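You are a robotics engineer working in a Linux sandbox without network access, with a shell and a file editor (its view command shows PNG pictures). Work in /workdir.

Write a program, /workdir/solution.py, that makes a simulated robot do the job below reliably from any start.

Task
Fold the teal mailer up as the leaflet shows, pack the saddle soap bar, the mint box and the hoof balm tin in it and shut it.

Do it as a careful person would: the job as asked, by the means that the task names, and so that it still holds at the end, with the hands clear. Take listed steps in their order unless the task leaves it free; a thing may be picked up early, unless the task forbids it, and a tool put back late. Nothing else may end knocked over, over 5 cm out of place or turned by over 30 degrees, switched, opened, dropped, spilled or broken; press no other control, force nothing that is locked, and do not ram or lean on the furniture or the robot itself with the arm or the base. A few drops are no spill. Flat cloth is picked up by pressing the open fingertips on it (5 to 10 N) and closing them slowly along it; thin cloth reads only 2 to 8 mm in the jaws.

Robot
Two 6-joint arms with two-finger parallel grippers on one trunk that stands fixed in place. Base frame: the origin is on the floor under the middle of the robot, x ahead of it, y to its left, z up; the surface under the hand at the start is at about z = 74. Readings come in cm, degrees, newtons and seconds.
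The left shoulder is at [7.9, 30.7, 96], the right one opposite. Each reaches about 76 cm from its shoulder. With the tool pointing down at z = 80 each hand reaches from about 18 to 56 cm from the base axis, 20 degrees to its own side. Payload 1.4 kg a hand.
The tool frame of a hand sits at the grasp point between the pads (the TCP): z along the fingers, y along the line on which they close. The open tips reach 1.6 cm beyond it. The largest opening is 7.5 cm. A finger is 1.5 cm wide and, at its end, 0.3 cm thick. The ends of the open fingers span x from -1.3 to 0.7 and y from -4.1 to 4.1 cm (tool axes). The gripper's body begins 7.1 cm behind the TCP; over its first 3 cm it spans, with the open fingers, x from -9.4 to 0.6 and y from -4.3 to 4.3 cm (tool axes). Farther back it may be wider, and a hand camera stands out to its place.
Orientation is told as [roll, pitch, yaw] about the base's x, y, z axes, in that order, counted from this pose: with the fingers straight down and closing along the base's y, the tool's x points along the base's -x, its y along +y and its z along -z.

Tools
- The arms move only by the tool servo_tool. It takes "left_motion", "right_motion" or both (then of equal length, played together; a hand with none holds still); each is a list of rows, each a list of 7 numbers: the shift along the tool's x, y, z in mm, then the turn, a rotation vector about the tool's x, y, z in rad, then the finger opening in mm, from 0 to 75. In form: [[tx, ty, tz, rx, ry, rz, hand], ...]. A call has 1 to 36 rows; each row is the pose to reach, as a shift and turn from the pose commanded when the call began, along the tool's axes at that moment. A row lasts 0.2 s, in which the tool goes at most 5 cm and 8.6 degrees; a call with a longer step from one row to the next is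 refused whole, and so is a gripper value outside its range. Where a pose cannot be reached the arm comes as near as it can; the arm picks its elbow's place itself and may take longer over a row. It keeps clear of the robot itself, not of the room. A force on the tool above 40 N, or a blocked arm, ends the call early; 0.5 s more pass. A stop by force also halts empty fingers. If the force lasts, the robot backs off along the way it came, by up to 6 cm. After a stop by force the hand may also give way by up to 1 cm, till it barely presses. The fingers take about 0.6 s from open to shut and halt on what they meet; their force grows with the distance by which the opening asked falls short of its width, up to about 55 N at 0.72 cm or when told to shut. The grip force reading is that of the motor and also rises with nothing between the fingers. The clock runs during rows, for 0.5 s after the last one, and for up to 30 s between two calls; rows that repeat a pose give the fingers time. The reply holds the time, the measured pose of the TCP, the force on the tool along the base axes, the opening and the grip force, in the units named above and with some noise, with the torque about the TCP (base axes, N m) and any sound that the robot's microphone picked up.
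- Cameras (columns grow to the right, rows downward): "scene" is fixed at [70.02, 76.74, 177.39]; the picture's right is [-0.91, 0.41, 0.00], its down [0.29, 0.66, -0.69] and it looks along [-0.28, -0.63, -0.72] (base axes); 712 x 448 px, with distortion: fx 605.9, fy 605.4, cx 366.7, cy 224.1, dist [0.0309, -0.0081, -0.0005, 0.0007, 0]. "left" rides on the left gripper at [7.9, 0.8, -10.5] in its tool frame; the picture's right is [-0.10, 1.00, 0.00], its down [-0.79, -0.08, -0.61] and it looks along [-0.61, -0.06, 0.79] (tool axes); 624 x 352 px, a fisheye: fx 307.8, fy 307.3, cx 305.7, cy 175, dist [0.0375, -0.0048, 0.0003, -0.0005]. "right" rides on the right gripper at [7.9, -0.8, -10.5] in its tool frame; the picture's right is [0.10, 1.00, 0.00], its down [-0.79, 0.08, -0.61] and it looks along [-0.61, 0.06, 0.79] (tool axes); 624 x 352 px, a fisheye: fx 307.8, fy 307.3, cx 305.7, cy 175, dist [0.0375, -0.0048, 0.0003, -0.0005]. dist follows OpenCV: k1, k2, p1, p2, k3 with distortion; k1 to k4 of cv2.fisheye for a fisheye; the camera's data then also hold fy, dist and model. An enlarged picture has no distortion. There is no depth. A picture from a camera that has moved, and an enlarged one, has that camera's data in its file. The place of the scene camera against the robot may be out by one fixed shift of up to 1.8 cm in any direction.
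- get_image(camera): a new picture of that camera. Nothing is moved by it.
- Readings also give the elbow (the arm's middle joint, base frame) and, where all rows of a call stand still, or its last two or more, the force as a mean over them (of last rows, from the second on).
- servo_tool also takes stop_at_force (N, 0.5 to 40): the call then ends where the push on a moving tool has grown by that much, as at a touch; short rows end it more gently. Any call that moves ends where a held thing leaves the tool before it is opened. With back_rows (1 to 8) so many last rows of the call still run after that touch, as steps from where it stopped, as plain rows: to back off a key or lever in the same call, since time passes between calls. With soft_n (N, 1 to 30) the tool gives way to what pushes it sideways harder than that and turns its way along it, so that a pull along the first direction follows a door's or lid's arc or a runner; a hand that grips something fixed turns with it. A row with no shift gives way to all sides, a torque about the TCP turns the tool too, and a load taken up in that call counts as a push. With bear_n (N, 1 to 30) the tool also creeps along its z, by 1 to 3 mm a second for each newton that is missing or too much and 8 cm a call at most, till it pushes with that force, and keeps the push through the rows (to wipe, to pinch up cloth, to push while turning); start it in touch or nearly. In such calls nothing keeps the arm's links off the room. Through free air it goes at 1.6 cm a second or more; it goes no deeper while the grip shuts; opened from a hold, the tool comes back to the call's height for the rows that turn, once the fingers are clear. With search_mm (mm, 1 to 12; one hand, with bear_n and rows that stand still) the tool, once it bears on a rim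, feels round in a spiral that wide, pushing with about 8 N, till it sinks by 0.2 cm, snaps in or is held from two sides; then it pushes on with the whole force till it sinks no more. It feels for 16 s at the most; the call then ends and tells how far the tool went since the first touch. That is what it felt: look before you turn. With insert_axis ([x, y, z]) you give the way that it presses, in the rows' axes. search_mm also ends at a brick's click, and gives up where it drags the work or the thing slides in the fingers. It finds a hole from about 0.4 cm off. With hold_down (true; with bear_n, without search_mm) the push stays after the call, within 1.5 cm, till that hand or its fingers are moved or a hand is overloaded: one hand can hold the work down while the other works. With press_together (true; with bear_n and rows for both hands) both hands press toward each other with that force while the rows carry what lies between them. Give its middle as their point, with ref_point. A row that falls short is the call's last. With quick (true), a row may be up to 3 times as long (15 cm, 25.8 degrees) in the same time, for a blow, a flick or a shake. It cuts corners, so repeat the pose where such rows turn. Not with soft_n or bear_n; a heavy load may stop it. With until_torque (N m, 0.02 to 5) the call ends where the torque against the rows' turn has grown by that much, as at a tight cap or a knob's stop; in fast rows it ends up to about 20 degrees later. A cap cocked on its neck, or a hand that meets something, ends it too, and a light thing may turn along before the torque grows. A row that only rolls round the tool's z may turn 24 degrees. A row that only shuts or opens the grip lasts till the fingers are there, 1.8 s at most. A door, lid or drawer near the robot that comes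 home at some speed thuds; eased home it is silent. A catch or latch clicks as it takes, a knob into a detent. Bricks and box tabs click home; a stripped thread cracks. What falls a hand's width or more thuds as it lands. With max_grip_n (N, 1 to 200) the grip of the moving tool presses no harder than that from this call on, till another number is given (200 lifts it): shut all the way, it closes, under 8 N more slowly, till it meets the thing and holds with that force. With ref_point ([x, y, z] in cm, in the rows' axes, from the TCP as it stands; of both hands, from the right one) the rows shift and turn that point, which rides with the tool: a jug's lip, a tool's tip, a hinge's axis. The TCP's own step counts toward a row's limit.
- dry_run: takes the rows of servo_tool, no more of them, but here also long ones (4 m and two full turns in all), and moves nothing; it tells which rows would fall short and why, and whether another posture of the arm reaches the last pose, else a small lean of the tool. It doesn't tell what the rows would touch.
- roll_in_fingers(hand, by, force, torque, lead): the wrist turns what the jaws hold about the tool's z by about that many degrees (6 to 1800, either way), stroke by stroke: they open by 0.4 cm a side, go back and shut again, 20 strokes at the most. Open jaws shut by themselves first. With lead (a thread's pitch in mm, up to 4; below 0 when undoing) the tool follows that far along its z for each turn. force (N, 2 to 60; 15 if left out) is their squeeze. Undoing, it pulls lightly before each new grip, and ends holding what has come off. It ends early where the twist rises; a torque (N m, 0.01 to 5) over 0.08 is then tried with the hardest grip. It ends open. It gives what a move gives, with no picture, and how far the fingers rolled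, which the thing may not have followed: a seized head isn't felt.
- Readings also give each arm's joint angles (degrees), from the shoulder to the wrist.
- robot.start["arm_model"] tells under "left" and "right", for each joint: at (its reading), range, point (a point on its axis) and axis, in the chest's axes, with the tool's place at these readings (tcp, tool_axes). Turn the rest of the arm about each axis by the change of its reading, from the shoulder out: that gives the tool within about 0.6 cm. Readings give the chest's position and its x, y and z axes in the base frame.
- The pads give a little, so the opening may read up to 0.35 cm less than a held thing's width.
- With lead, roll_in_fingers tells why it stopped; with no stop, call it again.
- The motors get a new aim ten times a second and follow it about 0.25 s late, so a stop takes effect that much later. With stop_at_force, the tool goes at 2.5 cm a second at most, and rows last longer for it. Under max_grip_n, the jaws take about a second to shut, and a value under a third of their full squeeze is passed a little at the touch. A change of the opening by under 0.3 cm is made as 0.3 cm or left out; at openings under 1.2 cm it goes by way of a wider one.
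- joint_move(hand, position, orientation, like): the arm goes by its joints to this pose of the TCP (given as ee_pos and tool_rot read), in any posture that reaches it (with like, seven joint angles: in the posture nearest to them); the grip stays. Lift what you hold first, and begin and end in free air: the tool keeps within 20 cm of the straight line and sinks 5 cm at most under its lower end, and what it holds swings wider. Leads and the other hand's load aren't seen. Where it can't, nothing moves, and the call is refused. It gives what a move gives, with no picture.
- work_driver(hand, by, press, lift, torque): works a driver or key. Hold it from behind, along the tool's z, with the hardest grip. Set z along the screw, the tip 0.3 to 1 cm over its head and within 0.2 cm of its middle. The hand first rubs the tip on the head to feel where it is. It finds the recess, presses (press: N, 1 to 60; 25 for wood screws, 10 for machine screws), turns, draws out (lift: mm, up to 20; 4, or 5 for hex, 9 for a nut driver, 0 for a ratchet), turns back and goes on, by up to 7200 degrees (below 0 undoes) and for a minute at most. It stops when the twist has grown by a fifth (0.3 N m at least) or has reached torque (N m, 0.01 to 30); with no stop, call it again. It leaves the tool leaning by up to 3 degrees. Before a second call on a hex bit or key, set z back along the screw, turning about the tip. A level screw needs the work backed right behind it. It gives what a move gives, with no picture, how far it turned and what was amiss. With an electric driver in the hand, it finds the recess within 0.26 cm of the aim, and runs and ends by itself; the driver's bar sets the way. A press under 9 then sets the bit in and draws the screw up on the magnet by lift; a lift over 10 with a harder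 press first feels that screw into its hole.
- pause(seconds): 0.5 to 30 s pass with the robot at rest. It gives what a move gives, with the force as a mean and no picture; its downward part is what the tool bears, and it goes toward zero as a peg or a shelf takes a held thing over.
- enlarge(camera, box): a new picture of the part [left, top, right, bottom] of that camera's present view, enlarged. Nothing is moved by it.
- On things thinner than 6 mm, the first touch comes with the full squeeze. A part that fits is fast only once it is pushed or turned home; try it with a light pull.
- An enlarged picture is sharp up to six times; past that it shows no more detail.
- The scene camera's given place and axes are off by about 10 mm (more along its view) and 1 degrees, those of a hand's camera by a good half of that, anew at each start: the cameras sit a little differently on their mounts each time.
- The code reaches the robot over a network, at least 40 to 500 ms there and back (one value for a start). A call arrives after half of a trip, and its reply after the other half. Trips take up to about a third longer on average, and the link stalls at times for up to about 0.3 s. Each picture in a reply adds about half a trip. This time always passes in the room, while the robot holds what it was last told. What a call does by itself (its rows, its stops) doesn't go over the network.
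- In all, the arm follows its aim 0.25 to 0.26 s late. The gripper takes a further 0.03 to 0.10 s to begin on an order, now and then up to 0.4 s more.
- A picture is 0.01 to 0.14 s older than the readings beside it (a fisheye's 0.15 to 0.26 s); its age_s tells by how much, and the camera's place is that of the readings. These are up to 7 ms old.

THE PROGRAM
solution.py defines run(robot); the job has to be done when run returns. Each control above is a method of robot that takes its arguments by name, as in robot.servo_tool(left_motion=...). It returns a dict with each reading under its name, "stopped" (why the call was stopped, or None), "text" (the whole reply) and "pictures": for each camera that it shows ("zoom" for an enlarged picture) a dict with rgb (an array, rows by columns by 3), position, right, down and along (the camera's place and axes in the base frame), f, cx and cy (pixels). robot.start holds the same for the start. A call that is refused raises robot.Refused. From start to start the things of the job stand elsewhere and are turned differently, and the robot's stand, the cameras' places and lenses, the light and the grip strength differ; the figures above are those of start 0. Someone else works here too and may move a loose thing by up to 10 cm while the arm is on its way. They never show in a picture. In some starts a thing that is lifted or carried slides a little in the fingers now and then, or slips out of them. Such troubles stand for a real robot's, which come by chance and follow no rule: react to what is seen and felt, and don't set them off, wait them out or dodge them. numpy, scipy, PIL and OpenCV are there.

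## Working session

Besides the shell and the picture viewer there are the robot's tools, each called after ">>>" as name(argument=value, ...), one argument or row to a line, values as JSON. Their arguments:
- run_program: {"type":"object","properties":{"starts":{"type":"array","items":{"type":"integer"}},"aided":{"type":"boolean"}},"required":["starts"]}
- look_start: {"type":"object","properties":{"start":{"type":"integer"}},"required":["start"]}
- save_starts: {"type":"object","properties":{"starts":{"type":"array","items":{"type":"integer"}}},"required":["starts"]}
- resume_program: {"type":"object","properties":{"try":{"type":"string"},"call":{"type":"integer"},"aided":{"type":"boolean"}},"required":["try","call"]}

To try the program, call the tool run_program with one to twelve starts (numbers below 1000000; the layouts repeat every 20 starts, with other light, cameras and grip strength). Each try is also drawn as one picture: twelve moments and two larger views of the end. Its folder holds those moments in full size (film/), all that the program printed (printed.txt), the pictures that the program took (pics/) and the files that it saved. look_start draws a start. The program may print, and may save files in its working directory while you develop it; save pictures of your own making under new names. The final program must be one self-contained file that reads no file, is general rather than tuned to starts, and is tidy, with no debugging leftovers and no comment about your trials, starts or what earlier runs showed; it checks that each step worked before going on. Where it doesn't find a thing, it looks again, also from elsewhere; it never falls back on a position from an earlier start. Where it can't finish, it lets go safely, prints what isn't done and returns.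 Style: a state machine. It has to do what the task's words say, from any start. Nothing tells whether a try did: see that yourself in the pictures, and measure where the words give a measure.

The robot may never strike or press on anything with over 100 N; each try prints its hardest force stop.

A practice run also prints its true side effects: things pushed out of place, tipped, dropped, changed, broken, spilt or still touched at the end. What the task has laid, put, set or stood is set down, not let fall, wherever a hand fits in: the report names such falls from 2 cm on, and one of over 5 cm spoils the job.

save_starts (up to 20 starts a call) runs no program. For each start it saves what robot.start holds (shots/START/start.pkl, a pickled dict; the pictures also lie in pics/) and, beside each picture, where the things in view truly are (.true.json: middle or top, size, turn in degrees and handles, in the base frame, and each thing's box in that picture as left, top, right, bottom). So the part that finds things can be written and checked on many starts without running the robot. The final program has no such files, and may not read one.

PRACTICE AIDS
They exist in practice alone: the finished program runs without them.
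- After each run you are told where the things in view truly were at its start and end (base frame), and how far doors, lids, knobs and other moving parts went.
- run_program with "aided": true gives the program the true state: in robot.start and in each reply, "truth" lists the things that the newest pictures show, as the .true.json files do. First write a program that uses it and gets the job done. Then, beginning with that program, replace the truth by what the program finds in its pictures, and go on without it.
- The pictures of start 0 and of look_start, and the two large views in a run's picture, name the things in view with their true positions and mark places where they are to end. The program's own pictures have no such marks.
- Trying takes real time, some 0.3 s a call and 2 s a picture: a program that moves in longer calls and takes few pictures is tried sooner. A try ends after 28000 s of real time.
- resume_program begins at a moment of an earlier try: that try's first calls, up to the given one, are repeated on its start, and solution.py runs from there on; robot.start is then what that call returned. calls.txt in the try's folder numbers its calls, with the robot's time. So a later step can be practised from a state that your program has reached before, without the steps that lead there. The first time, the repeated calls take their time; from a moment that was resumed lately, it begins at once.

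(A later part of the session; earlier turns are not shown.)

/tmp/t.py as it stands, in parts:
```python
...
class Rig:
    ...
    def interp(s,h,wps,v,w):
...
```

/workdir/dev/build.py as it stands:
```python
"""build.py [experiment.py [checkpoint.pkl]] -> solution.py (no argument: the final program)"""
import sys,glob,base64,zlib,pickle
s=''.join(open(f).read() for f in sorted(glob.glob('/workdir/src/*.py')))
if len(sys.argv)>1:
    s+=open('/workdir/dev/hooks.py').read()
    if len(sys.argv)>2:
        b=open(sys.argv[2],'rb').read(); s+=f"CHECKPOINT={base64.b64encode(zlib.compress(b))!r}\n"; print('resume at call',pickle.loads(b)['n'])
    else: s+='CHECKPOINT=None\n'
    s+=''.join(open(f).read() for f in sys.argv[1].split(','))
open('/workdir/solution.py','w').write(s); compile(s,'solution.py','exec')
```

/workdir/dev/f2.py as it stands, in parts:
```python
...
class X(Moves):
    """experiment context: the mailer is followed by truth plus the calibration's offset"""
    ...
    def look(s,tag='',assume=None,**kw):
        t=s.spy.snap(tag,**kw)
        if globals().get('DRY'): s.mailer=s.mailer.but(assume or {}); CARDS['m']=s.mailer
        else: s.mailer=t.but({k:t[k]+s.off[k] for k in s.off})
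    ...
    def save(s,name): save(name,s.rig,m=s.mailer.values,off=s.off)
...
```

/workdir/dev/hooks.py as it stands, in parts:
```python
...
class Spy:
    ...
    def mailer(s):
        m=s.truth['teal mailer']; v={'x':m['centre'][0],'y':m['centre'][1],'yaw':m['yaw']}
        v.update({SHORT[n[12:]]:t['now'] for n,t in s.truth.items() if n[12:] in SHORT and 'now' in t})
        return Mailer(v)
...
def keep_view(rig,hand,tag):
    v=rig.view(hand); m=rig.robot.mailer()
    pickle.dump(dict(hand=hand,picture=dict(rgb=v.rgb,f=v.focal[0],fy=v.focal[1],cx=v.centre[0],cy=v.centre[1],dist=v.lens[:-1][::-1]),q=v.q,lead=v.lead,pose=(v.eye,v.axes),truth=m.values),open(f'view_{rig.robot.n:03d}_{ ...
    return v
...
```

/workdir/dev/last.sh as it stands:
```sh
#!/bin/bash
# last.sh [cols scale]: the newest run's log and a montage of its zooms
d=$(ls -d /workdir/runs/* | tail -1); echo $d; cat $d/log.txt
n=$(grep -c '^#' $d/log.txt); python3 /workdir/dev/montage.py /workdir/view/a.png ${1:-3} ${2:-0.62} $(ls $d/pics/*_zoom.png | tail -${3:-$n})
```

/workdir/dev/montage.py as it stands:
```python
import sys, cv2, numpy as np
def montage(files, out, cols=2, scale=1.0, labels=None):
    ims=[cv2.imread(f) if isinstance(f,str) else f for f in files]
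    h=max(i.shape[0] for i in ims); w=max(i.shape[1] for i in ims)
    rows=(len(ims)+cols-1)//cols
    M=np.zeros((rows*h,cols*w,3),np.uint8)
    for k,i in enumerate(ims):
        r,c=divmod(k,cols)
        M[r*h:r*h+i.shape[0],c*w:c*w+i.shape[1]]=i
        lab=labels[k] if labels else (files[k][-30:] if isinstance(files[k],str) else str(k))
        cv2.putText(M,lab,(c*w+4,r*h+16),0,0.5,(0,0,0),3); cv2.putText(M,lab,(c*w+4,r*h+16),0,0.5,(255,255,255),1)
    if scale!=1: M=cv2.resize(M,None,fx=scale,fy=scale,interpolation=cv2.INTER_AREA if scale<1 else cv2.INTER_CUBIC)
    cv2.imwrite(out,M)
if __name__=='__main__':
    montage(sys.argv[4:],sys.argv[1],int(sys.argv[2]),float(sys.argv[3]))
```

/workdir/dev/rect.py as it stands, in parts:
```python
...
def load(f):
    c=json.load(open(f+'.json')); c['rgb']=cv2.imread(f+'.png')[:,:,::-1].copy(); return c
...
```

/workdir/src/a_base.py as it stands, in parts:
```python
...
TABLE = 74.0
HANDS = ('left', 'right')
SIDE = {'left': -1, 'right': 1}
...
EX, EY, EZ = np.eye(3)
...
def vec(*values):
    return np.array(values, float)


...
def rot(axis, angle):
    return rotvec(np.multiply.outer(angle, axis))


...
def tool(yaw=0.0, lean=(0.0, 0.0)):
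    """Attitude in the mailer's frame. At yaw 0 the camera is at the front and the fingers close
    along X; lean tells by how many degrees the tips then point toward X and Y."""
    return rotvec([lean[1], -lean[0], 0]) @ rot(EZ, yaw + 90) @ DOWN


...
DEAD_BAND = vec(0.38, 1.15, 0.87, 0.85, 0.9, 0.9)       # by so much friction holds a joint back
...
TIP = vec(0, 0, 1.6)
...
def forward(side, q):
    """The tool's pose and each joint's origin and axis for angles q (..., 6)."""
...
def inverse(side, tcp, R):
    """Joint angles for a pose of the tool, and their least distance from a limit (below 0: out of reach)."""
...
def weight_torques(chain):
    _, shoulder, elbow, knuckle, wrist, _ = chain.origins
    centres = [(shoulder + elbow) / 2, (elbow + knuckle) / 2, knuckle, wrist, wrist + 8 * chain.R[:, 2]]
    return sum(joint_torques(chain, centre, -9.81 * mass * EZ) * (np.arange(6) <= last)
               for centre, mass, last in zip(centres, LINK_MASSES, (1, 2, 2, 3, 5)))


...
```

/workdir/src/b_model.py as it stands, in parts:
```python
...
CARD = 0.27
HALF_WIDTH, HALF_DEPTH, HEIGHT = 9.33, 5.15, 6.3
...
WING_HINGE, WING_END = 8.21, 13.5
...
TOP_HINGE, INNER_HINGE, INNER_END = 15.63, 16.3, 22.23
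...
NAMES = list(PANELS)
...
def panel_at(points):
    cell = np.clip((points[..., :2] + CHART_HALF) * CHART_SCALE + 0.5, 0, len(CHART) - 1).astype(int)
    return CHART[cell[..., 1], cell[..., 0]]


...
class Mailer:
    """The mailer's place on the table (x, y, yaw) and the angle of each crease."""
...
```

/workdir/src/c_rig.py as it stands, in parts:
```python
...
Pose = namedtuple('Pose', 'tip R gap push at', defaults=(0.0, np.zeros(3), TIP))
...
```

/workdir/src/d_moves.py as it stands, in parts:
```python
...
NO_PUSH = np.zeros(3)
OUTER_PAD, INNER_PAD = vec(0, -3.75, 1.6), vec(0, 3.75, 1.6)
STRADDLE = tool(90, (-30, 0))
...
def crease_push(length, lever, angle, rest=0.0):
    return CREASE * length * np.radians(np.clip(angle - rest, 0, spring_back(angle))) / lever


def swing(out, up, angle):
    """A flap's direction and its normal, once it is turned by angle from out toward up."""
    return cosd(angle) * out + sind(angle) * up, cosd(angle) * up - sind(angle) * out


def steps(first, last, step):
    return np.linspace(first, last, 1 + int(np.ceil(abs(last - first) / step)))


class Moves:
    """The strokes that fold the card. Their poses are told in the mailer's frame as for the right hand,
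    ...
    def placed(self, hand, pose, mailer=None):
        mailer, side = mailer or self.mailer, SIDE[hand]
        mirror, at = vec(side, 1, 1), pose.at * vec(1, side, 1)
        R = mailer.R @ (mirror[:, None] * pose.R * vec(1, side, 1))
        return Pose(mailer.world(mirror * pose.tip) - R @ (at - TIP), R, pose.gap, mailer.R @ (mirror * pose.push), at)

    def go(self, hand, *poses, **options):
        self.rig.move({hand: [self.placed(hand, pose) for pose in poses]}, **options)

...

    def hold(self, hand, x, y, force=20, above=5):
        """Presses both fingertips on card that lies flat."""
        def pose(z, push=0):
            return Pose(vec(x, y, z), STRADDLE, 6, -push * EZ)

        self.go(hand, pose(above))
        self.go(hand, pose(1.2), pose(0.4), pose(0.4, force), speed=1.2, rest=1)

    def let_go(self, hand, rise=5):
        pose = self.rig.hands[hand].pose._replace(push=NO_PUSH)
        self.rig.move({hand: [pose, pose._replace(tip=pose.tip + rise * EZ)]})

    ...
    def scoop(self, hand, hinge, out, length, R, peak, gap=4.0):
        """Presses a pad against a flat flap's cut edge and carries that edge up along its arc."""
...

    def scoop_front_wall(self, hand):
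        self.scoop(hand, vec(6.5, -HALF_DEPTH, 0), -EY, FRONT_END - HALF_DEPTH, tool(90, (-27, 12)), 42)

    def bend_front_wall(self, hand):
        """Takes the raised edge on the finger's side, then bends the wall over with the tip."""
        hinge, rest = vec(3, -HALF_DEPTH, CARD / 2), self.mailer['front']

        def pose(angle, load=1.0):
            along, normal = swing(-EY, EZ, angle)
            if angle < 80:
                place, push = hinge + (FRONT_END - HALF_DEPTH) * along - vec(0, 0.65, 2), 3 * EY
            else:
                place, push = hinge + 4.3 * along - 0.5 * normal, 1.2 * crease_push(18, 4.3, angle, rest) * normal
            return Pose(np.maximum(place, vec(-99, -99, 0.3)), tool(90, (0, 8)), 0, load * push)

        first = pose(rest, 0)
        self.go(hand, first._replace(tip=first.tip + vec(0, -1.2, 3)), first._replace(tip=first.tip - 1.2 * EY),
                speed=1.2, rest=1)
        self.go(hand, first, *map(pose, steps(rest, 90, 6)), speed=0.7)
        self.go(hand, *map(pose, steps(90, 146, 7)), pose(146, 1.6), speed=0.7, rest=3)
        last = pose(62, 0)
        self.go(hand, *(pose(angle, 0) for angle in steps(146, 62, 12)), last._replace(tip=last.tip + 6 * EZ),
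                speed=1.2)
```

>>> resume_program(
  try="017_start7",
  call=41,
  aided=true,
)

```text
start 7: the program ran to its end; ended at 138 s after 16 calls; force stops 0; side effects: none; picture: runs/031_start7/film.png
truly, at the start (base frame, cm): teal mailer middle [38.3, -1.0, 74.1], turned -90.0 degrees; saddle soap bar middle [64.7, 21.2, 74.9], turned -48.0 degrees; teal mailer inside top [38.7, -1.0, 74.3], turned -90.0 degrees; mint box middle [52.5, 30.1, 74.8], turned 78.0 degrees; hoof balm tin middle [36.5, -51.7, 74.9], turned 162.0 degrees; teal mailer right front ear middle [30.0, -12.2, 74.1], turned to -0.0 degrees (shut 90.0, open 0.0); teal mailer right outer wall middle [38.2, -13.5, 74.1], turned to -0.0 degrees (shut 90.0, open 0.0); teal mailer right wall top middle [38.2, -17.0, 74.1], turned to -0.0 degrees (shut 90.0, open 0.0); teal mailer left front ear middle [30.2, 10.3, 74.1], turned to -0.0 degrees (shut 90.0, open 0.0); teal mailer front wall middle [30.0, -1.0, 74.1], turned to 0.0 degrees (shut 90.0, open 0.0); teal mailer right inner wall middle [38.2, -20.4, 74.1], turned to -0.0 degrees (shut 90.0, open 0.0); teal mailer left outer wall middle [38.3, 11.5, 74.1], turned to -0.0 degrees (shut 90.0, open 0.0); teal mailer left wall top middle [38.3, 15.0, 74.1], turned to -0.0 degrees (shut 90.0, open 0.0); teal mailer left inner wall middle [38.4, 18.4, 74.1], turned to -0.0 degrees (shut 90.0, open 0.0); teal mailer right back ear middle [46.4, -12.3, 74.1], turned to 0.0 degrees (shut 90.0, open 0.0); teal mailer left back ear middle [46.5, 10.2, 74.1], turned to 0.0 degrees (shut 90.0, open 0.0)
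truly, at the end (base frame, cm): teal mailer middle [38.3, -1.0, 74.1], turned -90.0 degrees; saddle soap bar middle [64.7, 21.2, 74.9], turned -48.0 degrees; teal mailer inside top [38.7, -1.0, 74.3], turned -90.0 degrees; mint box middle [52.5, 30.1, 74.8], turned 78.0 degrees; hoof balm tin middle [36.5, -51.7, 74.9], turned 162.0 degrees; teal mailer right inner wall middle [38.2, -20.4, 74.1], turned to -0.0 degrees (shut 90.0, open 0.0); teal mailer left inner wall middle [38.4, 18.4, 74.1], turned to -0.0 degrees (shut 90.0, open 0.0); teal mailer right wall top middle [38.2, -17.0, 74.1], turned to -0.0 degrees (shut 90.0, open 0.0); teal mailer left wall top middle [38.3, 15.0, 74.1], turned to -0.0 degrees (shut 90.0, open 0.0); teal mailer right outer wall middle [38.2, -13.5, 74.1], turned to -0.0 degrees (shut 90.0, open 0.0); teal mailer right front ear middle [30.0, -12.2, 74.1], turned to -0.0 degrees (shut 90.0, open 0.0); teal mailer left outer wall middle [38.3, 11.5, 74.1], turned to -0.0 degrees (shut 90.0, open 0.0); teal mailer left front ear middle [30.2, 10.3, 74.1], turned to -0.0 degrees (shut 90.0, open 0.0); teal mailer right back ear middle [46.4, -12.3, 74.1], turned to 0.0 degrees (shut 90.0, open 0.0); teal mailer left back ear middle [46.5, 10.2, 74.1], turned to 0.0 degrees (shut 90.0, open 0.0); teal mailer front wall middle [30.0, -1.0, 74.1], turned to 0.0 degrees (shut 90.0, open 0.0)
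truly, parts that move: teal mailer right front ear turns from 90 (shut) to 0 (open) degrees: -0 at the start, -0 to -0 on the way, -0 at the end; teal mailer right outer wall turns from 90 (shut) to 0 (open) degrees: -0 at the start, -0 to -0 on the way, -0 at the end; teal mailer right wall top turns from 90 (shut) to 0 (open) degrees: -0 at the start, -0 to -0 on the way, -0 at the end; teal mailer left front ear turns from 90 (shut) to 0 (open) degrees: -0 at the start, -0 to -0 on the way, -0 at the end; teal mailer front wall turns from 90 (shut) to 0 (open) degrees: 0 at the start, 0 to 0 on the way, 0 at the end; teal mailer right inner wall turns from 90 (shut) to 0 (open) degrees: -0 at the start, -0 to -0 on the way, -0 at the end; teal mailer left outer wall turns from 90 (shut) to 0 (open) degrees: -0 at the start, -0 to -0 on the way, -0 at the end; teal mailer left wall top turns from 90 (shut) to 0 (open) degrees: -0 at the start, -0 to -0 on the way, -0 at the end
```

```bash
cd /workdir; d=$(ls -d runs/* | tail -1); cat $d/log.txt; python3 - <<E
import pickle
exec(open('src/a_base.py').read()); np.set_printoptions(precision=2,suppress=True,linewidth=200)
D=pickle.load(open('$d/droop.pkl','rb'))
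for h in HANDS:
    T=[];Y=[];L=[]
    for d in D:
        if d['h']!=h: continue
        t=weight_torques(forward(SIDE[h],d['q'])); y=d['q']-d['aim']+d['lead']; T.append(t);Y.append(y);L.append(d['lead']/DEAD_BAND)
        if h=='right': print(t[1:],y,d['e'])
    T,Y,L=map(np.array,(T,Y,L))
    for j in range(6):
        A=np.c_[np.ones(len(T)),T[:,j],L[:,j]]; c=np.linalg.lstsq(A,Y[:,j],rcond=1e-6)[0]; print(h,j+1,c,(Y[:,j]-A@c).std().round(2),Y[:,j].std().round(2))
E
```

```text
left 1 [-0.    0.   -0.03] 0.15 0.15
left 2 [ 0.08 -0.02  0.18] 0.26 0.3
left 3 [ 0.99 -0.19  0.12] 0.48 0.51
left 4 [-0.21  1.05  0.36] 0.67 0.76
left 5 [0.   0.68 0.09] 0.23 0.27
left 6 [0.1  0.   0.25] 0.49 0.54
[ 7.44  4.71  0.19 -0.02 -0.  ] [ 0.1   0.08  0.43 -0.57  0.3   0.52] [-0.05  0.14 -0.11]
[10.93  4.6   0.    0.31  0.  ] [-0.17 -0.25  0.4   0.14 -0.02 -0.35] [ 0.15 -0.02  0.15]
[11.96  4.47 -0.07  0.44  0.  ] [-0.02 -0.97  1.66 -0.8   0.29  0.3 ] [ 0.04 -0.13  0.17]
[11.26  3.89 -0.37  0.41 -0.  ] [-0.18  0.31  0.56 -1.11  0.24  0.34] [ 0.14  0.01 -0.46]
[11.58  4.51 -0.01  0.41 -0.  ] [ 0.14 -0.55  0.82  0.12  0.02  0.1 ] [-0.11 -0.19  0.26]
[ 6.7   3.88  0.6   0.26 -0.  ] [ 0.28  0.05  0.32 -0.46  0.19  0.7 ] [-0.18  0.03  0.03]
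[ 5.5   3.78  0.84 -0.05 -0.  ] [ 0.18  0.24  0.36 -0.07  0.19  0.35] [-0.03 -0.13 -0.15]
[ 6.17  3.21  1.   -0.1  -0.  ] [-0.02  0.22  0.26  0.09  0.21 -0.05] [ 0.13 -0.06 -0.12]
[ 6.9   4.89  0.54 -0.08 -0.  ] [ 0.08  0.16 -0.06  0.28 -0.24  0.49] [-0.18 -0.01  0.04]
[ 7.02  4.33  0.14  0.23 -0.  ] [-0.09  0.26 -0.03  0.43 -0.13 -0.47] [ 0.03 -0.01 -0.02]
[6.86 4.05 0.   0.43 0.  ] [ 0.08  0.21  0.23  0.12  0.12 -0.2 ] [-0.02 -0.07 -0.12]
[ 3.28  4.16  0.6   0.22 -0.  ] [ 0.19 -0.69  0.16  0.08  0.37  0.7 ] [-0.03  0.11  0.32]
[ 6.09  4.21  0.11 -0.03 -0.  ] [-0.02  0.09  0.34  0.08  0.08  0.18] [ 0.1  -0.08 -0.06]
[ 7.05  4.06 -0.07 -0.22  0.  ] [0.08 0.13 0.05 0.56 0.09 0.71] [ 0.01 -0.1   0.04]
[ 9.42  4.99  0.58 -0.03  0.  ] [-0.19 -0.27  0.25  0.07 -0.45 -0.41] [0.04 0.03 0.24]
[ 6.79  4.44 -0.02  0.01 -0.  ] [ 0.24 -0.07  0.5   0.05 -0.27  0.68] [-0.2  -0.22 -0.04]
right 1 [0.04 0.   0.09] 0.11 0.14
right 2 [ 0.45 -0.08  0.22] 0.31 0.37
right 3 [ 0.15  0.05 -0.03] 0.39 0.39
right 4 [-0.44  1.1   0.4 ] 0.35 0.43
right 5 [-0.01  0.56  0.16] 0.15 0.22
right 6 [0.19 0.   0.31] 0.26 0.4
```

```bash
cd /workdir
python3 - <<'E'
p='src/d_moves.py'; s=open(p).read()
i=s.index("    def scoop_front_wall"); j=s.index("    def bend_front_wall")
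s=s[:i]+'''    def scoop_wing(self, hand):
        self.scoop(hand, vec(WING_HINGE, 17.4, 0), EX, WING_END - WING_HINGE, tool(0, (-8, 10)), 40, gap=7.5)

    def scoop_side(self, hand):
        self.scoop(hand, vec(15.96, 0, 0), EX, INNER_END - 15.96, tool(0, (-12, 20)), 60)

    @staticmethod
    def shovel(hinge, angle, push=0.0, x=6.8):
        """The lower pad under the lid, which is raised by angle about the crease at Y = hinge."""
        along, normal = swing(EY, EZ, angle)
        R = rot(EX, angle / 2) @ tool(0, (-70 - min(angle / 6, 5), 0))
        return Pose(vec(x, hinge, 0.3) + (13.3 - hinge) * along, R, 7.5, push * normal, OUTER_PAD)

    def slide_under_lid(self, hand):
        start, end = self.shovel(0, 0, x=14.5), self.shovel(0, 0, x=6.5)
        self.go(hand, Pose(vec(18, 14, 6), tool(0, (-35, 5)), 7.5), start._replace(tip=start.tip + vec(1, 0, 4)))
        self.go(hand, start, start._replace(push=-EZ), speed=1, rest=1)
        self.go(hand, end._replace(push=-EZ - 2 * EX), speed=0.7, rest=1)

    def tip_base(self, hand):
        """With the front wall held down, raises all the rest and so breaks the front crease."""
        self.go(hand, *(self.shovel(-HALF_DEPTH, angle, min(angle / 4, 2)) for angle in steps(0, 56, 4)),
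                speed=1.4, rest=2)
        self.go(hand, *(self.shovel(-HALF_DEPTH, angle) for angle in steps(56, 0, 7)), speed=2.4)

    def raise_back_wall(self, hand):
        self.go(hand, *(self.shovel(HALF_DEPTH, angle, min(angle / 2, 3.5)) for angle in steps(0, 80, 5)),
                speed=0.8, rest=2)
        self.go(hand, *(self.shovel(HALF_DEPTH, angle) for angle in steps(80, 30, 10)),
                self.shovel(HALF_DEPTH, 30, x=17), speed=1.4)

    def bend_back_wall(self, hand):
        """Pushes the raised back wall from behind till its ears stop it."""
        rest = self.mailer['back']

        def pose(angle, load=1.0, x=7.0, clear=0.0):
            along, normal = swing(EY, EZ, angle)
            place = vec(x, HALF_DEPTH, CARD / 2) + 7 * along - (0.8 + clear) * normal
            R = tool(0, (-np.interp(angle, (70, 160), (80, 55)), 0))
            return Pose(place, R, 0, load * crease_push(18, 7, angle, rest) * normal)

        self.go(hand, pose(rest, 0, 17, 1.3), rest=1)
        self.go(hand, pose(rest, 0, 7, 1.3), speed=1.2)
        self.go(hand, *map(pose, steps(rest, 148, 7)), pose(148, 2.2), speed=0.9, rest=3)
        self.go(hand, *(pose(angle, 0) for angle in steps(148, 66, 12)), pose(66, 0, 17), speed=1.5)

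'''+s[j:]
s=s.replace("vec(3, -HALF_DEPTH, CARD / 2)","vec(-4, -HALF_DEPTH, CARD / 2)")
s=s.replace('''    def hold(self, hand, x, y, force=20, above=5):''','''    def hold(self, hand, x, y, force=20, above=5, gap=6):''').replace("STRADDLE, 6, -push","STRADDLE, gap, -push")
s=s.replace("OUTER_PAD, INNER_PAD = vec(0, -3.75, 1.6), vec(0, 3.75, 1.6)","OUTER_PAD = vec(0, -3.75, 1.6)")
open(p,'w').write(s)
E
cat > dev/g11.py <<'E'
@logged
def run(robot):
    x=X(robot); x.look(assume={'right wing':14}); x.trace=dict(at=(0,3,4),half=21)
    x.slide_under_lid('right'); x.trace=None; x.let_go('left',2); x.hold('left',2,-7.4,22,above=2.5,gap=1.5); x.trace=dict(at=(0,3,4),half=21)
    x.tip_base('right'); x.look('down'); x.trace=None
    x.let_go('left',6); x.look('free',{'front':26}); x.hold('left',3,0,20,above=6); x.look('held'); x.trace=dict(at=(0,3,4),half=21)
    x.raise_back_wall('right'); x.look('up',{'back':41}); x.save('up'); x.trace=None
    x.let_go('left',5); x.hold('left',18.8,0); x.trace=dict(at=(0,3,4),half=21)
    x.bend_back_wall('right'); x.look('back',{'back':78})
    x.go('right',Pose(vec(17,-4,12),tool(45,(-25,5)),0),Pose(vec(4,-13,9),tool(90,(0,8)),0)); x.look(); x.save('back')
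    x.bend_front_wall('right'); x.look('bent',{'front':78})
    x.go('right',Pose(vec(14,-8,14),tool(0,(-25,10)),7.5),rest=5); keep_view(x.rig,'right','walls'); x.look(); x.save('walls')
E
python3 dev/build.py dev/f2.py,dev/g11.py runs/021_start7/ck_wing.pkl; python3 dev/dry.py
```

```text
resume at call 52
time 49
sol.Setback: a pose is out of reachslide_under_lid:672 reach 5.7@0/14 r [14. 65. 45. 58. 80. 15.]
slide_under_lid:673 reach 7.0@0/7 r [-2. 75. 48. 64. 20. -7.]
bend_back_wall:698 reach -12.0@3/5 r [ -6. 101.  14. 100.  12. -35.]
```

```bash
cd /workdir; cat > dev/lab.py <<'E'
import glob,numpy as np
from scipy.spatial import cKDTree
exec(''.join(open(f).read() for f in sorted(glob.glob('/workdir/src/*.py')))); np.set_printoptions(precision=2,suppress=True,linewidth=200)
MV=Moves(None,None)
def M(x=38,y=0,yaw=-90,**k): return Mailer({'x':x,'y':y,'yaw':yaw,**{a.replace('_',' '):b for a,b in k.items()}})
def margin(pose,m,hand='right',full=False):
    p=MV.placed(hand,pose,m); r=inverse(SIDE[hand],p.tip-p.R@TIP,p.R); return r if full else r[1]
def dense_hand(gap,side=1):
    P=[]
    for d in np.arange(0,8.8,.35):
        xf=np.interp(d,[0,2,4,6,7.5,8.7],[-.8,-1.6,-2.8,-5.3,-8.5,-9.4])
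        for x in np.linspace(xf,.6,2+int((.6-xf)/.45)):
            for s in (-1,1):
                for t in (0,.3+.22*d): P.append((x,s*min(gap/2+t,max(4.3,gap/2+.3+.22*min(d,6))),1.6-d,0,0 if d<1.5 else 1))
    for d in np.arange(8.7,11.8,.6):
        for x in np.linspace(-9.4,.6,18):
            for y in np.linspace(-4.3,4.3,15):
                if d<8.8 or x in(-9.4,.6) or abs(y)==4.3: P.append((x,y,1.6-d,0,2))
    for d in (14,15.5,17,18.5,20): P.append((-4.4,0,1.6-d,3.1,3))
    for t in np.linspace(0,1,10): P.append((-1.5+9.4*t,-.8*side*t,-13.5+3*t,.6+1.2*(t==1),4))
    return np.array(P)
_g=np.stack([*np.meshgrid(np.arange(-23,23,.3),np.arange(-12,28,.3))],-1).reshape(-1,2); _n=panel_at(_g); _g,_n=np.c_[_g[_n>=0],np.full((_n>=0).sum(),CARD/2)],_n[_n>=0]
def card_tree(m,skip=()):
    k=~np.isin(_n,[NAMES.index(a) for a in skip]); return cKDTree(m.place(_n[k],_g[k])),_n[k]
_H={}
def clearance(pose,m,tree,hand='right',tip=False):
    p=MV.placed(hand,pose,m); key=(round(pose.gap,1),hand); H=_H[key] if key in _H else _H.setdefault(key,dense_hand(key[0],SIDE[hand])); H=H if tip else H[H[:,4]>0]
    W=p.tip+(H[:,:3]-TIP)@p.R.T; d,j=tree[0].query(W); d=d-H[:,3]-CARD/2; i=d.argmin(); z=(W[:,2]-H[:,3]-TABLE).min()
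    return (round(d[i],2),['tip','finger','body','motor','camera'][int(H[i,4])],NAMES[tree[1][j[i]]]) if d[i]<z else (round(z,2),'','table')
E
cat > /tmp/a.py <<'E'
exec(open('/workdir/dev/lab.py').read())
for a,X_,clear in ((41,17,1.3),(41,7,1.3),(41,7,0),(70,7,0),(100,7,0),(143,7,0),(66,17,0)):
    along,normal=swing(EY,EZ,a); place=vec(X_,5.15,.135)+7*along-(.8+clear)*normal; print('a',a,X_,clear)
    tr=card_tree(M(back=a,right_wing=16))
    for b in (0,20,35):
        print('   b',b,[ (l,[int(margin(Pose(place,rot(EX,b)@tool(0,(-l,0))),M(x))) for x in (34,38,41)],clearance(Pose(place,rot(EX,b)@tool(0,(-l,0))),M(back=a),tr)[::2]) for l in (55,65,75)])
E
python3 /tmp/a.py | sed 's/np.float64//g'
```

```text
a 41 17 1.3
   b 0 [(55, [33, 17, 5], ((3.59), 'table')), (65, [23, 13, 2], ((2.92), 'table')), (75, [14, 6, -4], ((1.24), 'table'))]
   b 20 [(55, [32, 32, 31], ((3.35), 'table')), (65, [21, 21, 21], ((2.73), 'table')), (75, [12, 12, 12], ((0.86), 'table'))]
   b 35 [(55, [31, 31, 31], ((1.96), 'table')), (65, [20, 20, 20], ((0.41), 'table')), (75, [10, 10, 10], ((-1.26), 'table'))]
a 41 7 1.3
   b 0 [(55, [34, 23, 11], ((-0.07), 'right wing')), (65, [24, 24, 13], ((-0.06), 'right wing')), (75, [14, 14, 14], ((0.48), 'right wing'))]
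   b 20 [(55, [38, 37, 35], ((-0.08), 'right wing')), (65, [27, 26, 26], ((-0.1), 'right wing')), (75, [16, 16, 16], ((0.46), 'right wing'))]
   b 35 [(55, [40, 40, 39], ((-0.08), 'right wing')), (65, [29, 28, 28], ((-0.05), 'right wing')), (75, [18, 17, 17], ((-1.5), 'right inner'))]
a 41 7 0
   b 0 [(55, [34, 27, 15], ((-0.07), 'right wing')), (65, [24, 24, 16], ((-0.07), 'right wing')), (75, [14, 14, 14], ((-0.07), 'right wing'))]
   b 20 [(55, [38, 37, 37], ((-0.07), 'right wing')), (65, [27, 26, 26], ((-0.08), 'right wing')), (75, [16, 16, 16], ((-0.09), 'right wing'))]
   b 35 [(55, [41, 40, 39], ((-0.06), 'right wing')), (65, [29, 28, 28], ((-0.11), 'right wing')), (75, [18, 17, 17], ((-0.53), 'right inner'))]
a 70 7 0
   b 0 [(55, [34, 34, 25], ((-0.07), 'right wing')), (65, [24, 24, 24], ((-0.03), 'right wing')), (75, [14, 14, 14], ((-0.05), 'right wing'))]
   b 20 [(55, [38, 38, 37], ((-0.1), 'right wing')), (65, [27, 27, 26], ((-0.08), 'right wing')), (75, [17, 16, 16], ((-0.1), 'right wing'))]
   b 35 [(55, [41, 40, 40], ((-0.11), 'right wing')), (65, [30, 29, 28], ((-0.09), 'right wing')), (75, [18, 18, 17], ((-0.09), 'right wing'))]
a 100 7 0
   b 0 [(55, [34, 34, 34], ((0.32), 'lid')), (65, [24, 24, 24], ((0.28), 'right wing')), (75, [15, 14, 14], ((0.22), 'right wing'))]
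   b 20 [(55, [39, 38, 38], ((-0.08), 'right wing')), (65, [28, 27, 27], ((-0.03), 'right wing')), (75, [17, 17, 16], ((-0.02), 'right wing'))]
   b 35 [(55, [36, 41, 41], ((-0.09), 'right wing')), (65, [30, 29, 29], ((-0.06), 'right wing')), (75, [19, 18, 18], ((-0.08), 'right wing'))]
a 143 7 0
   b 0 [(55, [35, 34, 34], ((0.8), 'right wing')), (65, [25, 24, 24], ((0.58), 'right wing')), (75, [15, 15, 14], ((0.32), 'right wing'))]
   b 20 [(55, [34, 39, 38], ((0.57), 'right wing')), (65, [29, 28, 27], ((0.4), 'right wing')), (75, [18, 17, 17], ((0.22), 'right wing'))]
   b 35 [(55, [24, 34, 42], ((0.42), 'right wing')), (65, [27, 31, 30], ((0.33), 'right wing')), (75, [20, 19, 19], ((0.23), 'right wing'))]
a 66 17 0
   b 0 [(55, [33, 29, 17], ((5.52), 'right wing')), (65, [23, 23, 14], ((5.84), 'right wing')), (75, [14, 14, 8], ((4.3), 'table'))]
   b 20 [(55, [32, 32, 32], ((5.48), 'right wing')), (65, [21, 21, 21], ((5.78), 'right back ear')), (75, [12, 12, 12], ((3.92), 'table'))]
   b 35 [(55, [31, 31, 31], ((5.02), 'table')), (65, [20, 20, 20], ((3.47), 'table')), (75, [10, 10, 10], ((1.81), 'table'))]
```

```bash
cd /workdir; python3 - <<'E'
p='src/d_moves.py'; s=open(p).read()
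s=s.replace("R = tool(0, (-np.interp(angle, (70, 160), (80, 55)), 0))","R = rot(EX, np.interp(angle, (40, 80), (16, 0))) @ tool(0, (-np.interp(angle, (70, 150), (74, 55)), 0))")
open(p,'w').write(s)
E
python3 dev/build.py dev/f2.py,dev/g11.py runs/021_start7/ck_wing.pkl; python3 dev/dry.py
```

```text
resume at call 52
time 89
okslide_under_lid:672 reach 5.7@0/14 r [14. 65. 45. 58. 80. 15.]
slide_under_lid:673 reach 7.0@0/7 r [-2. 75. 48. 64. 20. -7.]
bend_front_wall:718 hands 1.7@10/16 finger/body; aims 2.2@15/16 finger/body
bend_front_wall:719 hands 1.6@5/14 body/finger; aims 1.9@8/14 finger/body
bend_front_wall:721 hands 1.6@4/18 body/finger; aims 1.9@0/18 finger/body
```

```bash
cd /workdir; sed -i 's/vec(-4, -HALF_DEPTH, CARD \/ 2)/vec(-3.5, -HALF_DEPTH, CARD \/ 2)/; s/tool(90, (0, 8)), 0, load/tool(90, (-18, 8)), 0, load/' src/d_moves.py; python3 dev/build.py dev/f2.py,dev/g11.py runs/021_start7/ck_wing.pkl; python3 dev/dry.py
```

```text
resume at call 52
time 89
okslide_under_lid:672 reach 5.7@0/14 r [14. 65. 45. 58. 80. 15.]
slide_under_lid:673 reach 7.0@0/7 r [-2. 75. 48. 64. 20. -7.]
```

>>> resume_program(
  try="021_start7",
  call=52,
  aided=true,
)

```text
start 7: the program ran to its end; ended at 204 s after 43 calls; force stops 0; side effects: prize box left inner is still touched; picture: runs/032_start7/film.png
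truly, at the start (base frame, cm): teal mailer middle [38.3, -1.0, 74.1], turned -90.0 degrees; saddle soap bar middle [64.7, 21.2, 74.9], turned -48.0 degrees; teal mailer inside top [38.7, -1.0, 74.3], turned -90.0 degrees; mint box middle [52.5, 30.1, 74.8], turned 78.0 degrees; hoof balm tin middle [36.5, -51.7, 74.9], turned 162.0 degrees; teal mailer right front ear middle [30.0, -12.2, 74.1], turned to -0.0 degrees (shut 90.0, open 0.0); teal mailer right outer wall middle [38.2, -13.5, 74.1], turned to -0.0 degrees (shut 90.0, open 0.0); teal mailer right wall top middle [38.2, -17.0, 74.1], turned to -0.0 degrees (shut 90.0, open 0.0); teal mailer left front ear middle [30.2, 10.3, 74.1], turned to -0.0 degrees (shut 90.0, open 0.0); teal mailer front wall middle [30.0, -1.0, 74.1], turned to 0.0 degrees (shut 90.0, open 0.0); teal mailer right inner wall middle [38.2, -20.4, 74.1], turned to -0.0 degrees (shut 90.0, open 0.0); teal mailer left outer wall middle [38.3, 11.5, 74.1], turned to -0.0 degrees (shut 90.0, open 0.0); teal mailer left wall top middle [38.3, 15.0, 74.1], turned to -0.0 degrees (shut 90.0, open 0.0); teal mailer left inner wall middle [38.4, 18.4, 74.1], turned to -0.0 degrees (shut 90.0, open 0.0); teal mailer right back ear middle [46.4, -12.3, 74.1], turned to 0.0 degrees (shut 90.0, open 0.0); teal mailer left back ear middle [46.5, 10.2, 74.1], turned to 0.0 degrees (shut 90.0, open 0.0)
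truly, at the end (base frame, cm): teal mailer middle [37.6, -0.1, 74.2], turned -89.0 degrees; saddle soap bar middle [64.7, 21.2, 74.9], turned -48.0 degrees; teal mailer inside top [38.0, -0.1, 74.3], turned -89.0 degrees; mint box middle [52.5, 30.1, 74.8], turned 78.0 degrees; hoof balm tin middle [36.5, -51.7, 74.9], turned 162.0 degrees; teal mailer left inner wall middle [37.4, 19.3, 74.1], turned to 0.3 degrees (shut 90.0, open 0.0); teal mailer left wall top middle [37.4, 15.9, 74.1], turned to -0.3 degrees (shut 90.0, open 0.0); teal mailer left outer wall middle [37.4, 12.4, 74.2], turned to 0.0 degrees (shut 90.0, open 0.0); teal mailer left front ear middle [31.5, 11.1, 77.1], turned to -0.9 degrees (shut 90.0, open 0.0); teal mailer left back ear middle [43.5, 11.2, 77.0], turned to -0.7 degrees (shut 90.0, open 0.0); teal mailer right front ear middle [31.8, -11.4, 77.1], turned to -0.9 degrees (shut 90.0, open 0.0); teal mailer left lid wing middle [46.0, 10.5, 84.9], turned to -1.4 degrees (shut 90.0, open 0.0); teal mailer right lid wing middle [45.5, -10.5, 85.1], turned to 15.4 degrees (shut 90.0, open 0.0); teal mailer right wall top middle [37.7, -16.1, 74.2], turned to -0.1 degrees (shut 90.0, open 0.0); teal mailer right outer wall middle [37.7, -12.6, 74.2], turned to 0.1 degrees (shut 90.0, open 0.0); teal mailer right inner wall middle [37.8, -19.5, 74.2], turned to -0.1 degrees (shut 90.0, open 0.0)
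truly, parts that move: teal mailer right front ear turns from 90 (shut) to 0 (open) degrees: -0 at the start, -4 to -0 on the way, -0.9 at the end; teal mailer right outer wall turns from 90 (shut) to 0 (open) degrees: -0 at the start, -0 to 2.9 on the way, 0.1 at the end; teal mailer right wall top turns from 90 (shut) to 0 (open) degrees: -0 at the start, -0.1 to -0 on the way, -0.1 at the end; teal mailer left front ear turns from 90 (shut) to 0 (open) degrees: -0 at the start, -3.9 to 1.2 on the way, -0.9 at the end; teal mailer front wall turns from 90 (shut) to 0 (open) degrees: 0 at the start, 0 to 138.2 on the way, 75.9 at the end; teal mailer right inner wall turns from 90 (shut) to 0 (open) degrees: -0 at the start, -0.1 to -0 on the way, -0.1 at the end; teal mailer left outer wall turns from 90 (shut) to 0 (open) degrees: -0 at the start, -0 to 5 on the way, 0 at the end; teal mailer left wall top turns from 90 (shut) to 0 (open) degrees: -0 at the start, -0.3 to 0.1 on the way, -0.3 at the end
```

```bash
cd /workdir; dev/last.sh 4 0.5
```

```text
/workdir/runs/032_start7
#53 t106  M(38.3,-1.0,-90) tilt0 rw=14 ? 
#56 t112 r[14.5 13.4  0.2] e[ 0.   0.1 -0.1] g7.5 M(38.3,-1.0,-90) tilt0 rw=14 ? lid,tuck
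#58 t116 r[ 7.2 13.6  0.1] e[ 0.7  0.3 -0.2] g7.5 M(38.3,-1.0,-90) tilt0 back=5 rw=17 ? 
#63 t128 r[ 7.1  5.  15.1] e[ 0.3 -0.1 -0.5] g7.5 M(35.6,0.0,-89) tilt52 front=52 back=10 lo=5 rw=16 ? 
#65 t131 down M(37.5,0.0,-89) tilt15 front=15 lo=3 rw=15 ro=3 ? 
#67 t135 free M(37.6,0.1,-89) tilt1 front=18 lo=1 rw=16 ? 
#70 t140 held M(37.6,0.1,-89) tilt0 front=18 back=3 lbe=1 lo=1 rw=16 ? 
#72 t146 r[7.3 7.1 7.7] e[ 0.5  0.5 -0.7] g7.5 M(37.6,0.1,-89) tilt0 front=18 back=83 lid=-6 tuck=-2 lbe=1 lo=1 rw=16 ? 
#74 t151 up M(37.6,0.0,-89) tilt0 front=18 back=38 lid~-6 tuck~-2 lbe=1 lo=1 rw=15 ? lid,tuck
saved up call 74
#81 t170 r[ 7.  -0.3  4.3] e[ 0.   0.1 -0.2] g0.0 M(36.7,-0.1,-92) tilt0 front~18 back=139 tuck~-2 lbe=-6 rbe=-6 rw=15 ? front,tuck
#83 t175 back M(36.7,-0.1,-92) tilt0 front~18 back~139 tuck~-2 lbe=-1 lw=-1 rbe=-1 rw=15 ? front,back,lid,tuck
#85 t181  M(36.7,-0.1,-92) tilt0 front=18 back=73 tuck~-2 lbe=-1 lw=-1 rbe~-1 rw~15 ? lid,tuck
saved back call 85
#88 t188 r[-3.3 -5.3  4.8] e[0.2 0.3 0.3] g0.0 M(37.6,-0.1,-89) tilt0 front=86 back=73 tuck~-2 lbe=-1 lw=-1 rbe~-1 rw~15 ? tuck
#90 t192 r[-3.3 -2.   2.8] e[ 0.2 -0.2 -0.1] g0.0 M(37.6,-0.1,-89) tilt0 front=138 back=73 tuck~-2 lfe=-4 lbe=-1 lw=-1 rfe=-4 rbe~-1 rw~15 ? tuck
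#92 t197 bent M(37.6,-0.1,-89) tilt0 front=76 back=73 tuck~-2 lfe=-1 lbe=-1 lw=-1 rfe=-1 rbe~-1 rw~15 ? tuck
#95 t203  M(37.6,-0.1,-89) tilt0 front~76 back~73 tuck~-2 lfe=-1 lbe=-1 lw=-1 rfe=-1 rbe~-1 rw=15 ? front,back,lid,tuck
saved walls call 95
```

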